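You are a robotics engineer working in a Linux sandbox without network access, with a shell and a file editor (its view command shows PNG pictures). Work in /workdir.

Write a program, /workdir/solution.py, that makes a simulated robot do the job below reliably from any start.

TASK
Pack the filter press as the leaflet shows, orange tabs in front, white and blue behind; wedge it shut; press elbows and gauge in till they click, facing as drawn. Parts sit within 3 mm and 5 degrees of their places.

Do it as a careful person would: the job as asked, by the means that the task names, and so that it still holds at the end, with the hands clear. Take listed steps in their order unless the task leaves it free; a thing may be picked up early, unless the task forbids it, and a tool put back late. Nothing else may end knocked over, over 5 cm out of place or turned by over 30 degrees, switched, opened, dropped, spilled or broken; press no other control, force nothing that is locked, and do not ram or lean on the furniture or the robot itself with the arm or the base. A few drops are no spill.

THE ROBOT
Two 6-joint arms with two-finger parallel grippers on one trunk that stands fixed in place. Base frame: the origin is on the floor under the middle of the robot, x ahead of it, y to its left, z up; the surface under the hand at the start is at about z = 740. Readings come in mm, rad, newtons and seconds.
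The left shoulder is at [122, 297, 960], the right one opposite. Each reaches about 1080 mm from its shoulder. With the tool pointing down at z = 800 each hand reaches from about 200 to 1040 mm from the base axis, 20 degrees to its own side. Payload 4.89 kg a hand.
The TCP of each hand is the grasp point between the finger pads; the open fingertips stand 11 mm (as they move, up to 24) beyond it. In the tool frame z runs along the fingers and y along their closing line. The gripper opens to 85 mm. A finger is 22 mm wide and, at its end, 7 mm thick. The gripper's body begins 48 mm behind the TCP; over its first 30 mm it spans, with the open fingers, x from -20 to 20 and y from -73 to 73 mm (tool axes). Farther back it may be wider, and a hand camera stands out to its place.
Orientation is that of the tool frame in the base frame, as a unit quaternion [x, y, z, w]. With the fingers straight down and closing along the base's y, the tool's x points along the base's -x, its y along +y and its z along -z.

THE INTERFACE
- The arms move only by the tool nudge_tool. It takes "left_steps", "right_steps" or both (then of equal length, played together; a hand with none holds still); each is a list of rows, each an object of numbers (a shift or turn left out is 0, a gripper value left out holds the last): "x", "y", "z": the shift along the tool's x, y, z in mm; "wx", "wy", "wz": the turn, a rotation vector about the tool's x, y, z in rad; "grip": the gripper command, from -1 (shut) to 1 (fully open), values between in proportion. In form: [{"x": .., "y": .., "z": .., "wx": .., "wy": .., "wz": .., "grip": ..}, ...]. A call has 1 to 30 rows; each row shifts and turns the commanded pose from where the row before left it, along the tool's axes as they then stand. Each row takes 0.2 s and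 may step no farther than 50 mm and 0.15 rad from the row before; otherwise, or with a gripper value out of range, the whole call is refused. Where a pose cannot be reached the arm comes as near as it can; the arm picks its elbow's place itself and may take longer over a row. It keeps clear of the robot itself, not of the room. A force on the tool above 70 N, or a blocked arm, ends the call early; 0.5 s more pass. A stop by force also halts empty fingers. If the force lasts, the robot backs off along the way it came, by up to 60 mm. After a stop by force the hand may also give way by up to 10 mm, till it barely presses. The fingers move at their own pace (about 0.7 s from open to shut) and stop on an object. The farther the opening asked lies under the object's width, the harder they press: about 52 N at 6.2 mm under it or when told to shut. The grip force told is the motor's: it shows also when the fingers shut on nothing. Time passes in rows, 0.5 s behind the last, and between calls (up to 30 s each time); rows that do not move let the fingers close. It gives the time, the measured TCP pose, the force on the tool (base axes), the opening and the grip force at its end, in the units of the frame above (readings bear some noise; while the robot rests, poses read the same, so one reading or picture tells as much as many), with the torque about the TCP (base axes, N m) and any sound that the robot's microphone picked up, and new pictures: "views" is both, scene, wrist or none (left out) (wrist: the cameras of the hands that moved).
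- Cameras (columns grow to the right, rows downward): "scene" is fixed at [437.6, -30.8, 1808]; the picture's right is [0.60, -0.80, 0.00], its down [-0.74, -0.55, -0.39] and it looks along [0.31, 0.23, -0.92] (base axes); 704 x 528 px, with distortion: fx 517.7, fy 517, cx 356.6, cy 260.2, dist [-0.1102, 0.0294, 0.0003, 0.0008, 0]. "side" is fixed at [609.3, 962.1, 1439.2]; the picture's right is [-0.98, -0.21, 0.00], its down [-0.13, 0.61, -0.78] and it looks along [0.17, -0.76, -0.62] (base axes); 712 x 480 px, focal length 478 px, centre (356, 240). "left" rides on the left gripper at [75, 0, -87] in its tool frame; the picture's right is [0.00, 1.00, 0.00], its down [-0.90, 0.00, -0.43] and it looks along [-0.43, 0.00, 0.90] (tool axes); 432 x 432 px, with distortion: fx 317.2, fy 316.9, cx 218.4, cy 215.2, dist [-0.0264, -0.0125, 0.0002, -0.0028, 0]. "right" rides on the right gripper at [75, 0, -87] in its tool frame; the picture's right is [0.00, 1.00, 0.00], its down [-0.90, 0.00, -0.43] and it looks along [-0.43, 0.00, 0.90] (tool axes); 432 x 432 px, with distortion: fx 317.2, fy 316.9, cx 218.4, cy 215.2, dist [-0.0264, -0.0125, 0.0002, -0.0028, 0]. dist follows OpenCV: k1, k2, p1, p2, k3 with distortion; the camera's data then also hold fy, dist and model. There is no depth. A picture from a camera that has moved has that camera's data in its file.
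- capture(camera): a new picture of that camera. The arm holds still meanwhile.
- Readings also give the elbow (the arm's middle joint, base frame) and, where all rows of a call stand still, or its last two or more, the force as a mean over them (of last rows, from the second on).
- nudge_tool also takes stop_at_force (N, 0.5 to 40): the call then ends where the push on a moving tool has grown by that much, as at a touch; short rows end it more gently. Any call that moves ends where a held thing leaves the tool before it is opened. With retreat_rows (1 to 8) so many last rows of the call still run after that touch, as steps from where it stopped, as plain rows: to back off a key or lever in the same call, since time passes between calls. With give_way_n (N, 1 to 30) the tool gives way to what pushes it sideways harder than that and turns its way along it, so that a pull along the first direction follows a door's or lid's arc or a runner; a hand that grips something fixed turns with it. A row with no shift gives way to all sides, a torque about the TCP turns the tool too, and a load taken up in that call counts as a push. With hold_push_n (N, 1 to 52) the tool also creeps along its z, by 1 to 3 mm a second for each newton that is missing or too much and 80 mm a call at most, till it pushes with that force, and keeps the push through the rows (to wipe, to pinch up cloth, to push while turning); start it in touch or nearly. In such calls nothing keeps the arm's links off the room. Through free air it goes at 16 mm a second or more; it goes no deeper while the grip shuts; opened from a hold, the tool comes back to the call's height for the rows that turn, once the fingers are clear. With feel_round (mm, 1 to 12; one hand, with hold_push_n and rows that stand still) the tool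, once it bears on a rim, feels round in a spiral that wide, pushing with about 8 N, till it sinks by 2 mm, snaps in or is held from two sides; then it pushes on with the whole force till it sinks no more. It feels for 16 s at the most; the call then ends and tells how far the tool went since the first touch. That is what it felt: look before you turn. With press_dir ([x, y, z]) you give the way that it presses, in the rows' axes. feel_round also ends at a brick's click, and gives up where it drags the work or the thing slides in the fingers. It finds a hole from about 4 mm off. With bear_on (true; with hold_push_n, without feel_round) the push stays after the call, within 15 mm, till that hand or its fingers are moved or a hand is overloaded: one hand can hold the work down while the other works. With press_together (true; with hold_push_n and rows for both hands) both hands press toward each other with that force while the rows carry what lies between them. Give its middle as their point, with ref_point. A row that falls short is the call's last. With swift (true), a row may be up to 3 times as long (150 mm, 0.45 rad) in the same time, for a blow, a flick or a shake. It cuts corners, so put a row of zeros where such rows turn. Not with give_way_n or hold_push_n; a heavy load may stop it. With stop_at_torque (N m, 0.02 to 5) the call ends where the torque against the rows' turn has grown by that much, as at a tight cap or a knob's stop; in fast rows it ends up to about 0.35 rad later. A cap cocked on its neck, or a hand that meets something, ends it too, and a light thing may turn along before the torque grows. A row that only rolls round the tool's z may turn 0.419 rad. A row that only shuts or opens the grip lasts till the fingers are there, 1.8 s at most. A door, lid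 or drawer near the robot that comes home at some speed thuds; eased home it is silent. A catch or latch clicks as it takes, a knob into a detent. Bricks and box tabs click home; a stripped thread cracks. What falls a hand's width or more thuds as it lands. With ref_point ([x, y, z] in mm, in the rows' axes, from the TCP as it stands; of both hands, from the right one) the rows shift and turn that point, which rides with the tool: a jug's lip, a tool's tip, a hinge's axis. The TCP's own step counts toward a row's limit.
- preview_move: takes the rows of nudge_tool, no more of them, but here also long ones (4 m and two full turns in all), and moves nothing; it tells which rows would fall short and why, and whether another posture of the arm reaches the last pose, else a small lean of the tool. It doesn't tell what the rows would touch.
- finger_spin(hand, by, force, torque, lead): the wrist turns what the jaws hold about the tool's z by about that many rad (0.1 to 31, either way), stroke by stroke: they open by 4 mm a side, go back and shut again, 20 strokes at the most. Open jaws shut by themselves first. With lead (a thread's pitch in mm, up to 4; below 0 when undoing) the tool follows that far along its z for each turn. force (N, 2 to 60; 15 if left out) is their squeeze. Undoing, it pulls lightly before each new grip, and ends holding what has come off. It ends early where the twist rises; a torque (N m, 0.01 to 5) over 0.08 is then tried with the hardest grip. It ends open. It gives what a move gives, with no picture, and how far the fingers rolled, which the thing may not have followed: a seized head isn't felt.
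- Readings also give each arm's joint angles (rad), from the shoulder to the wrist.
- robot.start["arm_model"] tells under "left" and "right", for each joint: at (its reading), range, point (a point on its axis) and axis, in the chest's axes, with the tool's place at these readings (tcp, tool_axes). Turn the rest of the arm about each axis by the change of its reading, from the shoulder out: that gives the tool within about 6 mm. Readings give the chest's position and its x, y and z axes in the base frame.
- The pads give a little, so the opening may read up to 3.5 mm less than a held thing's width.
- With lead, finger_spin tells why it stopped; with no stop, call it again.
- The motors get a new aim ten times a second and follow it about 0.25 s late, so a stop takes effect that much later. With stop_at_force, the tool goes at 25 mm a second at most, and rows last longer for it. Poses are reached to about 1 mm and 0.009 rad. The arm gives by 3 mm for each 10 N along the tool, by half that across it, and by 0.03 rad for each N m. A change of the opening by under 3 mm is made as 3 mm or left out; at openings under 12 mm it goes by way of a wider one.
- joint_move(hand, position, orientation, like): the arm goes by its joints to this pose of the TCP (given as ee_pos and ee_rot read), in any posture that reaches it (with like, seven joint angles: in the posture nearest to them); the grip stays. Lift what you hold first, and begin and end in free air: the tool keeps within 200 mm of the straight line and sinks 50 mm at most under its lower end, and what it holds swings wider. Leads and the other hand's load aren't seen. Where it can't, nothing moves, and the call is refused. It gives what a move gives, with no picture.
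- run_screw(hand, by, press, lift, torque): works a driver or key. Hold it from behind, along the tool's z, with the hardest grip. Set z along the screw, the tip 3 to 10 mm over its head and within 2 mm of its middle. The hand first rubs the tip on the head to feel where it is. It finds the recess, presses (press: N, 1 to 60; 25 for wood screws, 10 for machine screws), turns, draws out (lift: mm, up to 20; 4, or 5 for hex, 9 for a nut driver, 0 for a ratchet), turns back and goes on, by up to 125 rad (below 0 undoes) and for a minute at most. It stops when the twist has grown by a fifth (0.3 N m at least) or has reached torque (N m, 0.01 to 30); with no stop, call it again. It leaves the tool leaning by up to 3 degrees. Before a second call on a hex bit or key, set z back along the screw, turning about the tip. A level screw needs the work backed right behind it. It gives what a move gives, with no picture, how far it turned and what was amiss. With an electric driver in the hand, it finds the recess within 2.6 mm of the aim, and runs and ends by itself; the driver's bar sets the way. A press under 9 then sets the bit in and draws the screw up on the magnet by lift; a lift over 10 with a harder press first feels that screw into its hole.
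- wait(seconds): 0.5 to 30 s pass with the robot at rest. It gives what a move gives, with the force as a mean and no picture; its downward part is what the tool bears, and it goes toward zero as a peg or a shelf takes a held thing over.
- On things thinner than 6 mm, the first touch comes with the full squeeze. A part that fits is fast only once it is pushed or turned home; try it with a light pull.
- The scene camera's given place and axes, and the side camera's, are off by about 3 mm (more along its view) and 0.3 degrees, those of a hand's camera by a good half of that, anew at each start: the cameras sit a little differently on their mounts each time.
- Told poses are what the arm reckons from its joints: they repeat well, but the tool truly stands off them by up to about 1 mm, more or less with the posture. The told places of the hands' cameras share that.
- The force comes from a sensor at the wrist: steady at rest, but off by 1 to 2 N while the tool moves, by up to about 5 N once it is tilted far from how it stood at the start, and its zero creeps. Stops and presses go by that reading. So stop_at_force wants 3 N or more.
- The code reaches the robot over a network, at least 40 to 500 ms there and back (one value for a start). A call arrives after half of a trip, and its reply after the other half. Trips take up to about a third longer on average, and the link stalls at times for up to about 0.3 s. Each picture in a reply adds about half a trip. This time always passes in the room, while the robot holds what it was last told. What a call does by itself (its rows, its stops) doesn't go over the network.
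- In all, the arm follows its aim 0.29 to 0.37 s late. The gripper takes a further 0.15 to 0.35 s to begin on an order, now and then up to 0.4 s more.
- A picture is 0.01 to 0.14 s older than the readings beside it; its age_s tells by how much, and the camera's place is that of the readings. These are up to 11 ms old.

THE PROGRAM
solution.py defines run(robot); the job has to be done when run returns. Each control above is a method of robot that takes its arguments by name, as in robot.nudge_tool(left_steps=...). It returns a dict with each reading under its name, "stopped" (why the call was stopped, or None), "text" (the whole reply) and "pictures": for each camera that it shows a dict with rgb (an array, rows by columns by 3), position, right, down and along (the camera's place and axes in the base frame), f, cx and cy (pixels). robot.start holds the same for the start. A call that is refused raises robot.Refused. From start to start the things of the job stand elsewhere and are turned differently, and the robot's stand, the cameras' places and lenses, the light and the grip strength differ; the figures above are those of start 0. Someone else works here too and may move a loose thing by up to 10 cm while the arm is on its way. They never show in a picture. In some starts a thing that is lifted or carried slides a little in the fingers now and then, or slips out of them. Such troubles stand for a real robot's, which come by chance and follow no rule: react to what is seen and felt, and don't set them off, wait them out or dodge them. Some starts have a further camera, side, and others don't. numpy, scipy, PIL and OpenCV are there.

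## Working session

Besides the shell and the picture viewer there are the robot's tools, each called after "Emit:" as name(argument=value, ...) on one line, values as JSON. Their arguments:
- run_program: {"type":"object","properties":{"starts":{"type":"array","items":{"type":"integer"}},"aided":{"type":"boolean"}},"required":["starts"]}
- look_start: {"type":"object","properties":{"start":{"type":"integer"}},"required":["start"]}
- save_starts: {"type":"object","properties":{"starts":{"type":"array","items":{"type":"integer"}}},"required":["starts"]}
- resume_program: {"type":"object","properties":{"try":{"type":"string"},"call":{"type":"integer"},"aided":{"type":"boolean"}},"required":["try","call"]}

Start 0 reads:
t: 0.0
left_ee_pos: [480.0, 482.5, 1011.8]
left_ee_rot: [0.0, 1.0, 0.0, 0.0]
left_ft_force: [0.1, 0.1, 0.2]
left_torque: [-0.01, 0.0, 0.0]
left_width: 85.2
left_grasp_force: 0.0
left_joint angles: [-0.469, -0.162, 0.0, 2.059, 1.897, 1.571, -0.469]
left_elbow: [1.9, 382.8, 1379.3]
right_ee_pos: [559.3, -34.5, 1083.2]
right_ee_rot: [0.001, 1.0, 0.001, 0.0]
right_ft_force: [-0.1, 0.2, -0.1]
right_torque: [-0.03, -0.01, 0.0]
right_width: 85.2
right_grasp_force: 0.1
right_joint angles: [0.443, 0.302, 0.0, 1.374, 1.676, 1.569, 0.443]
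right_elbow: [170.9, -359.8, 1365.9]
chest position: [0.0, 0.0, 960.2]
chest axes: [[1.0, -0.0002, 0.0], [0.0002, 1.0, 0.0], [0.0, 0.0, 1.0]]
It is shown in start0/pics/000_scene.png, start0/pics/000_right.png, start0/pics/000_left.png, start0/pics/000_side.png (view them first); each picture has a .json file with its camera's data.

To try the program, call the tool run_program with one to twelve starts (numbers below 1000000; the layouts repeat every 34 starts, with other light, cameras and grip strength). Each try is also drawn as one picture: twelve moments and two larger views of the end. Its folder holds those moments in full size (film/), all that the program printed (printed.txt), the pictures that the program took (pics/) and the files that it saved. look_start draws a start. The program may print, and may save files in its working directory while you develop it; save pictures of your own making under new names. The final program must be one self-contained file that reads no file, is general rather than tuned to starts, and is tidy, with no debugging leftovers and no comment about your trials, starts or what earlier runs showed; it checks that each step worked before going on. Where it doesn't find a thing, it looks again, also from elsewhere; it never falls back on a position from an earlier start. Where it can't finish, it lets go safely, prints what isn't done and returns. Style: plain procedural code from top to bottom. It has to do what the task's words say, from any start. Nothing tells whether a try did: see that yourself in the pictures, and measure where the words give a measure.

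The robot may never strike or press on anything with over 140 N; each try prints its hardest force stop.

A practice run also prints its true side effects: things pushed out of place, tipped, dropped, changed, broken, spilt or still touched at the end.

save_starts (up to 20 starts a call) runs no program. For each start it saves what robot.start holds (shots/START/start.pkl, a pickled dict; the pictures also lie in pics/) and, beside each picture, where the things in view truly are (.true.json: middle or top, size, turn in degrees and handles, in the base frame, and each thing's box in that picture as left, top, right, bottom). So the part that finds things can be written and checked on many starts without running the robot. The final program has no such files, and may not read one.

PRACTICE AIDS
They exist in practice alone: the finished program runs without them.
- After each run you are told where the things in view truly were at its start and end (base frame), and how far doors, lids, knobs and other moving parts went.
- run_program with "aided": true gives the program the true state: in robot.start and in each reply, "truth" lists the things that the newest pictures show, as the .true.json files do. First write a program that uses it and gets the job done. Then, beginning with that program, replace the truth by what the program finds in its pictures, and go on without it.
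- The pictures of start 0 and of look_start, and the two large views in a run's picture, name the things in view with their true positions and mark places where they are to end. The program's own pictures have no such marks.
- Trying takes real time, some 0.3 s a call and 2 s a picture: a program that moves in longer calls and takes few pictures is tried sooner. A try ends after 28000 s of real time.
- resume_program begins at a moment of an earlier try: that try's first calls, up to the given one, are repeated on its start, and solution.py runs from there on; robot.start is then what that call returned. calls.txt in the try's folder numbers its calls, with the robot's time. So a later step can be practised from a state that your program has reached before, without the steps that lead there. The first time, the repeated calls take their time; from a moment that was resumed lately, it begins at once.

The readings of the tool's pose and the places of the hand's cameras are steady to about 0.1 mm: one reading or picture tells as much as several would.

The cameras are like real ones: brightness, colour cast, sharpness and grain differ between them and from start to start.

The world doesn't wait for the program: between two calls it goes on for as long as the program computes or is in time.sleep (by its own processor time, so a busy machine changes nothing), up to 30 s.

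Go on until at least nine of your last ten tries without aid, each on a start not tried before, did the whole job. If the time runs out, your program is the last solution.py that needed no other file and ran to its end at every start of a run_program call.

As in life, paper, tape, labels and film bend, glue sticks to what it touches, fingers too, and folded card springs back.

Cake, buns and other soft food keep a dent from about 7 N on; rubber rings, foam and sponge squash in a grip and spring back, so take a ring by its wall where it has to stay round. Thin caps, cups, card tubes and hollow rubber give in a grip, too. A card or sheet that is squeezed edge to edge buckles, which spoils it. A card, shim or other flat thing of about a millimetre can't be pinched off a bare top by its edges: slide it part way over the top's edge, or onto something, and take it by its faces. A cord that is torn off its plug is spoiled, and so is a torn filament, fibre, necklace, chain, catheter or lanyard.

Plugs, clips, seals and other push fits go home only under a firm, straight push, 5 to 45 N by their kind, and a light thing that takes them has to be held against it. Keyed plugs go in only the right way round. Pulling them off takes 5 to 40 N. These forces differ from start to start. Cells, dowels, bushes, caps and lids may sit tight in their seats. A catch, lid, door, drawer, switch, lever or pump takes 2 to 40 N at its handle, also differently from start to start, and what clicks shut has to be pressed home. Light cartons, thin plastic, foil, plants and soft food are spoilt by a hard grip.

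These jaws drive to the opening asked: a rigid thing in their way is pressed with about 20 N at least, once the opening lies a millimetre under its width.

```bash
cd /workdir; ls -laR . | head -50; nproc; python3 -c "import cv2, numpy, scipy; print(cv2.__version__, numpy.__version__, scipy.__version__)"
```

```text
.:
total 16
drwxr-xr-x  4 agent agent 4096 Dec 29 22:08 .
drwxr-xr-x 22 root  root  4096 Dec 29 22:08 ..
drwxr-xr-x  2 agent agent 4096 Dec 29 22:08 pics
drwxr-xr-x  3 agent agent 4096 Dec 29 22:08 start0

./pics:
total 8
drwxr-xr-x 2 agent agent 4096 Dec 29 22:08 .
drwxr-xr-x 4 agent agent 4096 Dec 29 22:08 ..

./start0:
total 12
drwxr-xr-x 3 agent agent 4096 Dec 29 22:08 .
drwxr-xr-x 4 agent agent 4096 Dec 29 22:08 ..
drwxr-xr-x 2 agent agent 4096 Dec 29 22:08 pics

./start0/pics:
total 1568
drwxr-xr-x 2 agent agent   4096 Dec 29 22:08 .
drwxr-xr-x 3 agent agent   4096 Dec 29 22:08 ..
-rw-r--r-- 1 agent agent    273 Jan  1  1970 000_left.json
-rw-r--r-- 1 agent agent 256055 Jan  1  1970 000_left.png
-rw-r--r-- 1 agent agent    270 Jan  1  1970 000_right.json
-rw-r--r-- 1 agent agent 211150 Jan  1  1970 000_right.png
-rw-r--r-- 1 agent agent    274 Jan  1  1970 000_scene.json
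-rw-r--r-- 1 agent agent 601429 Jan  1  1970 000_scene.png
-rw-r--r-- 1 agent agent    197 Jan  1  1970 000_side.json
-rw-r--r-- 1 agent agent 506231 Jan  1  1970 000_side.png
2
4.12.0 2.3.5 1.16.1
```

View /workdir/start0/pics/000_scene.png

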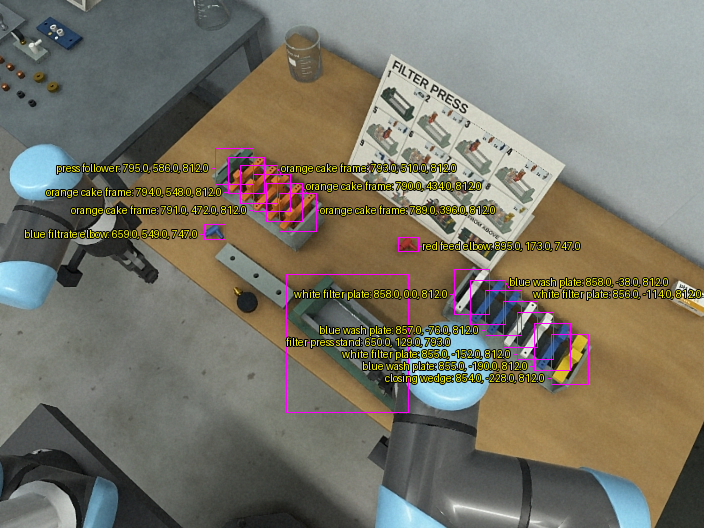

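View /workdir/start0/pics/000_right.png

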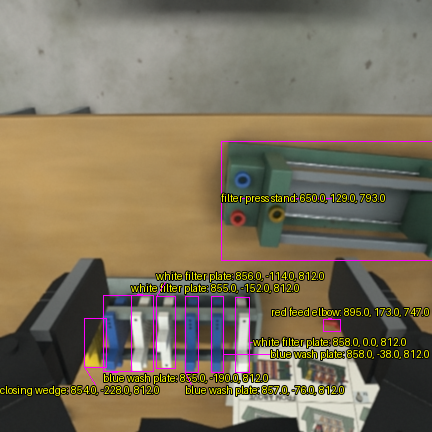

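View /workdir/start0/pics/000_left.png

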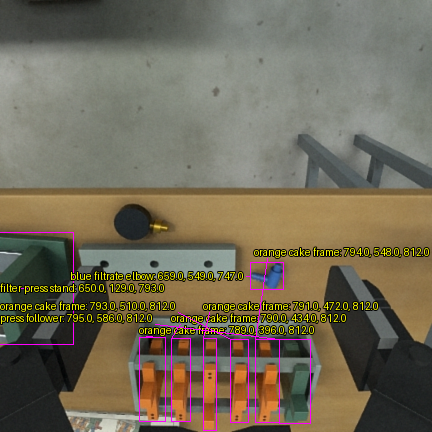

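View /workdir/start0/pics/000_side.png

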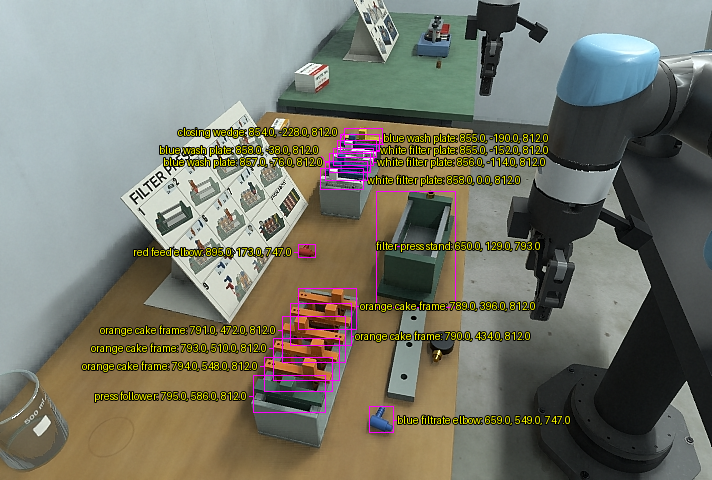

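Emit:
save_starts(starts=[0,1,2,3,4,5,6,7,8,9,10,11,12,13,14,15,16])

```text
shots/0: start.pkl, pics/000_scene.true.json, pics/000_right.true.json, pics/000_left.true.json, pics/000_side.true.json
shots/1: start.pkl, pics/000_scene.true.json, pics/000_right.true.json, pics/000_left.true.json, pics/000_side.true.json
shots/2: start.pkl, pics/000_scene.true.json, pics/000_right.true.json, pics/000_left.true.json, pics/000_side.true.json
shots/3: start.pkl, pics/000_scene.true.json, pics/000_right.true.json, pics/000_left.true.json, pics/000_side.true.json
shots/4: start.pkl, pics/000_scene.true.json, pics/000_right.true.json, pics/000_left.true.json, pics/000_side.true.json
shots/5: start.pkl, pics/000_scene.true.json, pics/000_right.true.json, pics/000_left.true.json, pics/000_side.true.json
shots/6: start.pkl, pics/000_scene.true.json, pics/000_right.true.json, pics/000_left.true.json, pics/000_side.true.json
shots/7: start.pkl, pics/000_scene.true.json, pics/000_right.true.json, pics/000_left.true.json, pics/000_side.true.json
shots/8: start.pkl, pics/000_scene.true.json, pics/000_right.true.json, pics/000_left.true.json, pics/000_side.true.json
shots/9: start.pkl, pics/000_scene.true.json, pics/000_right.true.json, pics/000_left.true.json, pics/000_side.true.json
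shots/10: start.pkl, pics/000_scene.true.json, pics/000_right.true.json, pics/000_left.true.json, pics/000_side.true.json
shots/11: start.pkl, pics/000_scene.true.json, pics/000_right.true.json, pics/000_left.true.json, pics/000_side.true.json
shots/12: start.pkl, pics/000_scene.true.json, pics/000_right.true.json, pics/000_left.true.json, pics/000_side.true.json
shots/13: start.pkl, pics/000_scene.true.json, pics/000_right.true.json, pics/000_left.true.json, pics/000_side.true.json
shots/14: start.pkl, pics/000_scene.true.json, pics/000_right.true.json, pics/000_left.true.json, pics/000_side.true.json
shots/15: start.pkl, pics/000_scene.true.json, pics/000_right.true.json, pics/000_left.true.json, pics/000_side.true.json
shots/16: start.pkl, pics/000_scene.true.json, pics/000_right.true.json, pics/000_left.true.json, pics/000_side.true.json
```

```bash
cd /workdir; cat start0/pics/*.json; ls -R shots | head -40
```

```text
{"position": [404.8, 482.3, 1099.1], "right": [-0.0006, 1.0, 0.0002], "down": [0.9019, 0.0004, 0.4319], "along": [0.4319, 0.0004, -0.9019], "f": 317.2, "cx": 218.4, "cy": 215.2, "fy": 316.9, "dist": [-0.0264, -0.0125, 0.0002, -0.0028, 0], "model": "radial", "age_s": 0.097}{"position": [485.4, -34.5, 1170.3], "right": [0.0, 1.0, 0.0018], "down": [0.9021, -0.0008, 0.4315], "along": [0.4315, 0.0016, -0.9021], "f": 317.2, "cx": 218.4, "cy": 215.2, "fy": 316.9, "dist": [-0.0264, -0.0125, 0.0002, -0.0028, 0], "model": "radial", "age_s": 0.106}{"position": [437.6, -30.8, 1808.0], "right": [0.5966, -0.8025, 0.0], "down": [-0.7387, -0.5492, -0.3907], "along": [0.3135, 0.2331, -0.9205], "f": 517.7, "cx": 356.6, "cy": 260.2, "fy": 517.0, "dist": [-0.1102, 0.0294, 0.0003, 0.0008, 0], "model": "radial", "age_s": 0.099}{"position": [609.3, 962.1, 1439.2], "right":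 [-0.9767, -0.2145, 0.0], "down": [-0.1338, 0.6091, -0.7817], "along": [0.1677, -0.7635, -0.6237], "f": 477.7, "cx": 356.0, "cy": 240.0, "age_s": 0.096}shots:
0
1
10
11
12
13
14
15
16
2
3
4
5
6
7
8
9

shots/0:
pics
start.pkl

shots/0/pics:
000_left.json
000_left.png
000_left.true.json
000_right.json
000_right.png
000_right.true.json
000_scene.json
000_scene.png
000_scene.true.json
000_side.json
000_side.png
000_side.true.json

shots/1:
pics
start.pkl
```

Emit:
save_starts(starts=[17,18,19,20,21,22,23,24,25,26,27,28,29,30,31,32,33])

```text
shots/17: start.pkl, pics/000_scene.true.json, pics/000_right.true.json, pics/000_left.true.json, pics/000_side.true.json
shots/18: start.pkl, pics/000_scene.true.json, pics/000_right.true.json, pics/000_left.true.json, pics/000_side.true.json
shots/19: start.pkl, pics/000_scene.true.json, pics/000_right.true.json, pics/000_left.true.json, pics/000_side.true.json
shots/20: start.pkl, pics/000_scene.true.json, pics/000_right.true.json, pics/000_left.true.json, pics/000_side.true.json
shots/21: start.pkl, pics/000_scene.true.json, pics/000_right.true.json, pics/000_left.true.json, pics/000_side.true.json
shots/22: start.pkl, pics/000_scene.true.json, pics/000_right.true.json, pics/000_left.true.json, pics/000_side.true.json
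shots/23: start.pkl, pics/000_scene.true.json, pics/000_right.true.json, pics/000_left.true.json, pics/000_side.true.json
shots/24: start.pkl, pics/000_scene.true.json, pics/000_right.true.json, pics/000_left.true.json, pics/000_side.true.json
shots/25: start.pkl, pics/000_scene.true.json, pics/000_right.true.json, pics/000_left.true.json, pics/000_side.true.json
shots/26: start.pkl, pics/000_scene.true.json, pics/000_right.true.json, pics/000_left.true.json, pics/000_side.true.json
shots/27: start.pkl, pics/000_scene.true.json, pics/000_right.true.json, pics/000_left.true.json, pics/000_side.true.json
shots/28: start.pkl, pics/000_scene.true.json, pics/000_right.true.json, pics/000_left.true.json, pics/000_side.true.json
shots/29: start.pkl, pics/000_scene.true.json, pics/000_right.true.json, pics/000_left.true.json, pics/000_side.true.json
shots/30: start.pkl, pics/000_scene.true.json, pics/000_right.true.json, pics/000_left.true.json, pics/000_side.true.json
shots/31: start.pkl, pics/000_scene.true.json, pics/000_right.true.json, pics/000_left.true.json, pics/000_side.true.json
shots/32: start.pkl, pics/000_scene.true.json, pics/000_right.true.json, pics/000_left.true.json, pics/000_side.true.json
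shots/33: start.pkl, pics/000_scene.true.json, pics/000_right.true.json, pics/000_left.true.json, pics/000_side.true.json
```

```bash
cd /workdir; cat shots/0/pics/000_scene.true.json; echo; python3 -c "
import pickle
s=pickle.load(open('shots/0/start.pkl','rb'))
for k,v in s.items():
    if k=='pictures':
        for c,p in v.items(): print(c,{a:(b if a!='rgb' else b.shape) for a,b in p.items()})
    else: print(k,':',v)
"
```

```text
{"time_s": 0.0, "things": [{"name": "filter press stand", "centre": [650.0, 129.0, 793.0], "size": [310.0, 115.0, 106.0], "yaw": 85.0, "tilt": 0, "foot_top_z": [740.0, 846.0], "box": [286, 274, 408, 412]}, {"name": "white filter plate", "centre": [855.0, -152.0, 812.0], "size": [14.0, 104.0, 94.0], "yaw": -91.0, "tilt": 0, "foot_top_z": [765.0, 859.0], "box": [517, 312, 553, 359]}, {"name": "orange cake frame", "centre": [789.0, 396.0, 812.0], "size": [14.0, 104.0, 94.0], "yaw": -92.0, "tilt": 0, "foot_top_z": [765.0, 859.0], "box": [279, 193, 316, 231]}, {"name": "blue wash plate", "centre": [855.0, -190.0, 812.0], "size": [14.0, 104.0, 94.0], "yaw": -91.0, "tilt": 0, "foot_top_z": [765.0, 859.0], "box": [534, 323, 570, 370]}, {"name": "orange cake frame", "centre": [790.0, 434.0, 812.0], "size": [14.0, 104.0, 94.0], "yaw": -92.0, "tilt": 0, "foot_top_z": [765.0, 859.0], "box": [266, 183, 302, 221]}, {"name": "white filter plate", "centre": [856.0, -114.0, 812.0], "size": [14.0, 104.0, 94.0], "yaw": 89.0, "tilt": 0, "foot_top_z": [765.0, 859.0], "box": [503, 301, 537, 347]}, {"name": "orange cake frame", "centre": [791.0, 472.0, 812.0], "size": [14.0, 104.0, 94.0], "yaw": 88.0, "tilt": 0, "foot_top_z": [765.0, 859.0], "box": [253, 174, 290, 211]}, {"name": "blue wash plate", "centre": [857.0, -76.0, 812.0], "size": [14.0, 104.0, 94.0],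 "yaw": -91.0, "tilt": 0, "foot_top_z": [765.0, 859.0], "box": [485, 290, 521, 335]}, {"name": "orange cake frame", "centre": [793.0, 510.0, 812.0], "size": [14.0, 104.0, 94.0], "yaw": -92.0, "tilt": 0, "foot_top_z": [765.0, 859.0], "box": [240, 165, 277, 203]}, {"name": "white filter plate", "centre": [858.0, 0.0, 812.0], "size": [14.0, 104.0, 94.0], "yaw": -91.0, "tilt": 0, "foot_top_z": [765.0, 859.0], "box": [454, 269, 489, 314]}, {"name": "orange cake frame", "centre": [794.0, 548.0, 812.0], "size": [14.0, 104.0, 94.0], "yaw": -92.0, "tilt": 0, "foot_top_z": [765.0, 859.0], "box": [228, 157, 264, 193]}, {"name": "blue wash plate", "centre": [858.0, -38.0, 812.0], "size": [14.0, 104.0, 94.0], "yaw": -91.0, "tilt": 0, "foot_top_z": [765.0, 859.0], "box": [470, 280, 505, 324]}, {"name": "press follower", "centre": [795.0, 586.0, 812.0], "size": [18.0, 104.0, 94.0], "yaw": -92.0, "tilt": 0, "foot_top_z": [765.0, 859.0], "box": [215, 148, 253, 184]}, {"name": "closing wedge", "centre": [854.0, -228.0, 812.0], "size": [22.0, 104.0, 94.0], "yaw": -91.0, "tilt": 0, "foot_top_z": [765.0, 859.0], "box": [551, 334, 588, 384]}, {"name": "red feed elbow", "centre": [895.0, 173.0, 747.0], "size": [38.0, 17.0, 36.0], "yaw": 86.0, "tilt": 90, "foot_top_z": [736.0, 758.0], "box": [398, 237, 418, 251]}, {"name": "blue filtrate elbow", "centre": [659.0, 549.0, 747.0], "size": [38.0, 17.0, 36.0], "yaw": 77.0, "tilt": 90, "foot_top_z": [736.0, 758.0], "box": [204, 224, 225, 239]}]}
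stopped : None
text : t: 0.0
left_ee_pos: [480.0, 482.5, 1011.8]
left_ee_rot: [0.0, 1.0, 0.0, 0.0]
left_ft_force: [0.1, 0.1, 0.2]
left_torque: [-0.01, 0.0, 0.0]
left_width: 85.2
left_grasp_force: 0.0
left_joint angles: [-0.469, -0.162, 0.0, 2.059, 1.897, 1.571, -0.469]
left_elbow: [1.9, 382.8, 1379.3]
right_ee_pos: [559.3, -34.5, 1083.2]
right_ee_rot: [0.001, 1.0, 0.001, 0.0]
right_ft_force: [-0.1, 0.2, -0.1]
right_torque: [-0.03, -0.01, 0.0]
right_width: 85.2
right_grasp_force: 0.1
right_joint angles: [0.443, 0.302, 0.0, 1.374, 1.676, 1.569, 0.443]
right_elbow: [170.9, -359.8, 1365.9]
chest position: [0.0, 0.0, 960.2]
chest axes: [[1.0, -0.0002, 0.0], [0.0002, 1.0, 0.0], [0.0, 0.0, 1.0]]
t : 0.0
left_ee_pos : [480.0, 482.5, 1011.8]
left_ee_rot : [0.0, 1.0, 0.0, 0.0]
left_ft_force : [0.1, 0.1, 0.2]
left_torque : [-0.01, 0.0, 0.0]
left_width : 85.2
left_grasp_force : 0.0
left_joint angles : [-0.469, -0.162, 0.0, 2.059, 1.897, 1.571, -0.469]
left_elbow : [1.9, 382.8, 1379.3]
right_ee_pos : [559.3, -34.5, 1083.2]
right_ee_rot : [0.001, 1.0, 0.001, 0.0]
right_ft_force : [-0.1, 0.2, -0.1]
right_torque : [-0.03, -0.01, 0.0]
right_width : 85.2
right_grasp_force : 0.1
right_joint angles : [0.443, 0.302, 0.0, 1.374, 1.676, 1.569, 0.443]
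right_elbow : [170.9, -359.8, 1365.9]
chest position : [0.0, 0.0, 960.2]
chest axes : [[1.0, -0.0002, 0.0], [0.0002, 1.0, 0.0], [0.0, 0.0, 1.0]]
scene {'position': array([ 437.6,  -30.8, 1808. ]), 'right': array([ 0.5966, -0.8025,  0.    ]), 'down': array([-0.7387, -0.5492, -0.3907]), 'along': array([ 0.3135,  0.2331, -0.9205]), 'f': 517.7, 'cx': 356.6, 'cy': 260.2, 'fy': 517.0, 'dist': array([-0.1102,  0.0294,  0.0003,  0.0008,  0.    ]), 'model': 'radial', 'age_s': 0.099, 'rgb': (528, 704, 3)}
right {'position': array([ 485.4,  -34.5, 1170.3]), 'right': array([0.    , 1.    , 0.0018]), 'down': array([ 9.021e-01, -8.000e-04,  4.315e-01]), 'along': array([ 0.4315,  0.0016, -0.9021]), 'f': 317.2, 'cx': 218.4, 'cy': 215.2, 'fy': 316.9, 'dist': array([-0.0264, -0.0125,  0.0002, -0.0028,  0.    ]), 'model': 'radial', 'age_s': 0.106, 'rgb': (432, 432, 3)}
left {'position': array([ 404.8,  482.3, 1099.1]), 'right': array([-6.e-04,  1.e+00,  2.e-04]), 'down': array([9.019e-01, 4.000e-04, 4.319e-01]), 'along': array([ 4.319e-01,  4.000e-04, -9.019e-01]), 'f': 317.2, 'cx': 218.4, 'cy': 215.2, 'fy': 316.9, 'dist': array([-0.0264, -0.0125,  0.0002, -0.0028,  0.    ]), 'model': 'radial', 'age_s': 0.097, 'rgb': (432, 432, 3)}
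side {'position': array([ 609.3,  962.1, 1439.2]), 'right': array([-0.9767, -0.2145,  0.    ]), 'down': array([-0.1338,  0.6091, -0.7817]), 'along': array([ 0.1677, -0.7635, -0.6237]), 'f': 477.7, 'cx': 356.0, 'cy': 240.0, 'age_s': 0.096, 'rgb': (480, 712, 3)}
arm_model : {'left': {'at': [-0.46932, -0.16214, 0.00017, 2.05949, 1.8977, 1.57045, -0.46949], 'range': [[-2.96706, 2.96706], [-1.65806, 1.95477], [0.0, 0.0], [0.03491, 2.86234], [-1.15192, 4.76475], [-2.96706, 2.96706], [-3.05433, 3.05433]], 'point': [[60.0, 420.0, 0.0], [122.4, 296.9, 0.0], [122.4, 296.9, 0.0], [2.0, 382.7, 419.4], [333.1, 550.7, 293.7], [390.6, 437.4, 293.7], [479.8, 482.6, 193.7]], 'axis': [[0.0, 0.0, -1.0], [-0.4523, 0.8919, 0.0], [0.0, 0.0, 0.0], [-0.4523, 0.8919, 0.0], [0.4523, -0.8919, 0.0], [0.8919, 0.4523, 0.0003], [-0.0004, 0.0001, 1.0]], 'slides': [False, False, False, False, False, False, False], 'tcp': [479.9, 482.6, 51.7], 'tool_axes': [[-1.0, 0.0002, -0.0004], [0.0002, 1.0, -0.0001], [0.0004, -0.0001, -1.0]]}, 'right': {'at': [0.44314, 0.30159, 0.0, 1.37323, 1.67552, 1.56957, 0.44384], 'range': [[-2.96706, 2.96706], [-1.65806, 1.95477], [0.0, 0.0], [0.03491, 2.86234], [-1.15192, 4.76475], [-2.96706, 2.96706], [-3.05433, 3.05433]], 'point': [[60.0, -420.0, 0.0], [0.8, -295.3, 0.0], [0.8, -295.3, 0.0], [171.0, -359.6, 405.8], [523.3, -192.4, 365.1], [468.8, -77.7, 365.1], [559.2, -34.7, 265.2]], 'axis': [[0.0, 0.0, 1.0], [-0.4287, 0.9034, 0.0], [0.0, 0.0, 0.0], [-0.4287, 0.9034, 0.0], [0.4287, -0.9034, 0.0], [-0.9034, -0.4287, -0.0008], [0.0002, 0.0014, -1.0]], 'slides': [False, False, False, False, False, False, False], 'tcp': [559.2, -34.5, 123.2], 'tool_axes': [[-1.0, 0.0008, -0.0002], [0.0008, 1.0, 0.0014], [0.0002, 0.0014, -1.0]]}}
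```

```bash
cd /workdir; mkdir -p tmp; cat > tmp/summ.py <<'E'
import json,pickle,numpy as np,os
for s in range(34):
    st=pickle.load(open(f'shots/{s}/start.pkl','rb'))
    th={}
    for c in ['scene','side','left','right']:
        f=f'shots/{s}/pics/000_{c}.true.json'
        if os.path.exists(f):
            for t in json.load(open(f))['things']:
                th[(t['name'],tuple(t['centre']))]=t
    print('==',s,[k for k in st if k in('scene','side','left','right')],'L',st['left_ee_pos'],'R',st['right_ee_pos'],'chest',st['chest position'], 'cam',st['scene']['position'],st['scene']['f'],st['left']['f'],st['left']['rgb'].shape,st['scene']['rgb'].shape)
    o=''
    for k,t in sorted(th.items(),key=lambda kv:(kv[0][0].split()[-1] in('plate','frame','follower','wedge'),kv[0][1][1])):
        n=t['name']
        sh={'filter press stand':'STAND','white filter plate':'W','orange cake frame':'O','blue wash plate':'B','press follower':'F','closing wedge':'Y'}.get(n,n)
        o+=f" {sh}({t['centre'][0]:.0f},{t['centre'][1]:.0f},{t['centre'][2]:.0f};{t['yaw']:.0f}"+(f",t{t['tilt']}" if t['tilt'] else '')+(f",{t['size']}" if sh=='STAND' or len(sh)>5 else '')+")"
    print(o)
E
python3 tmp/summ.py
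```

```text
Traceback (most recent call last):
  File "/workdir/tmp/summ.py", line 10, in <module>
    print('==',s,[k for k in st if k in('scene','side','left','right')],'L',st['left_ee_pos'],'R',st['right_ee_pos'],'chest',st['chest position'], 'cam',st['scene']['position'],st['scene']['f'],st['left']['f'],st['left']['rgb'].shape,st['scene']['rgb'].shape)
                                                                                                                                                         ~~^^^^^^^^^
KeyError: 'scene'
```

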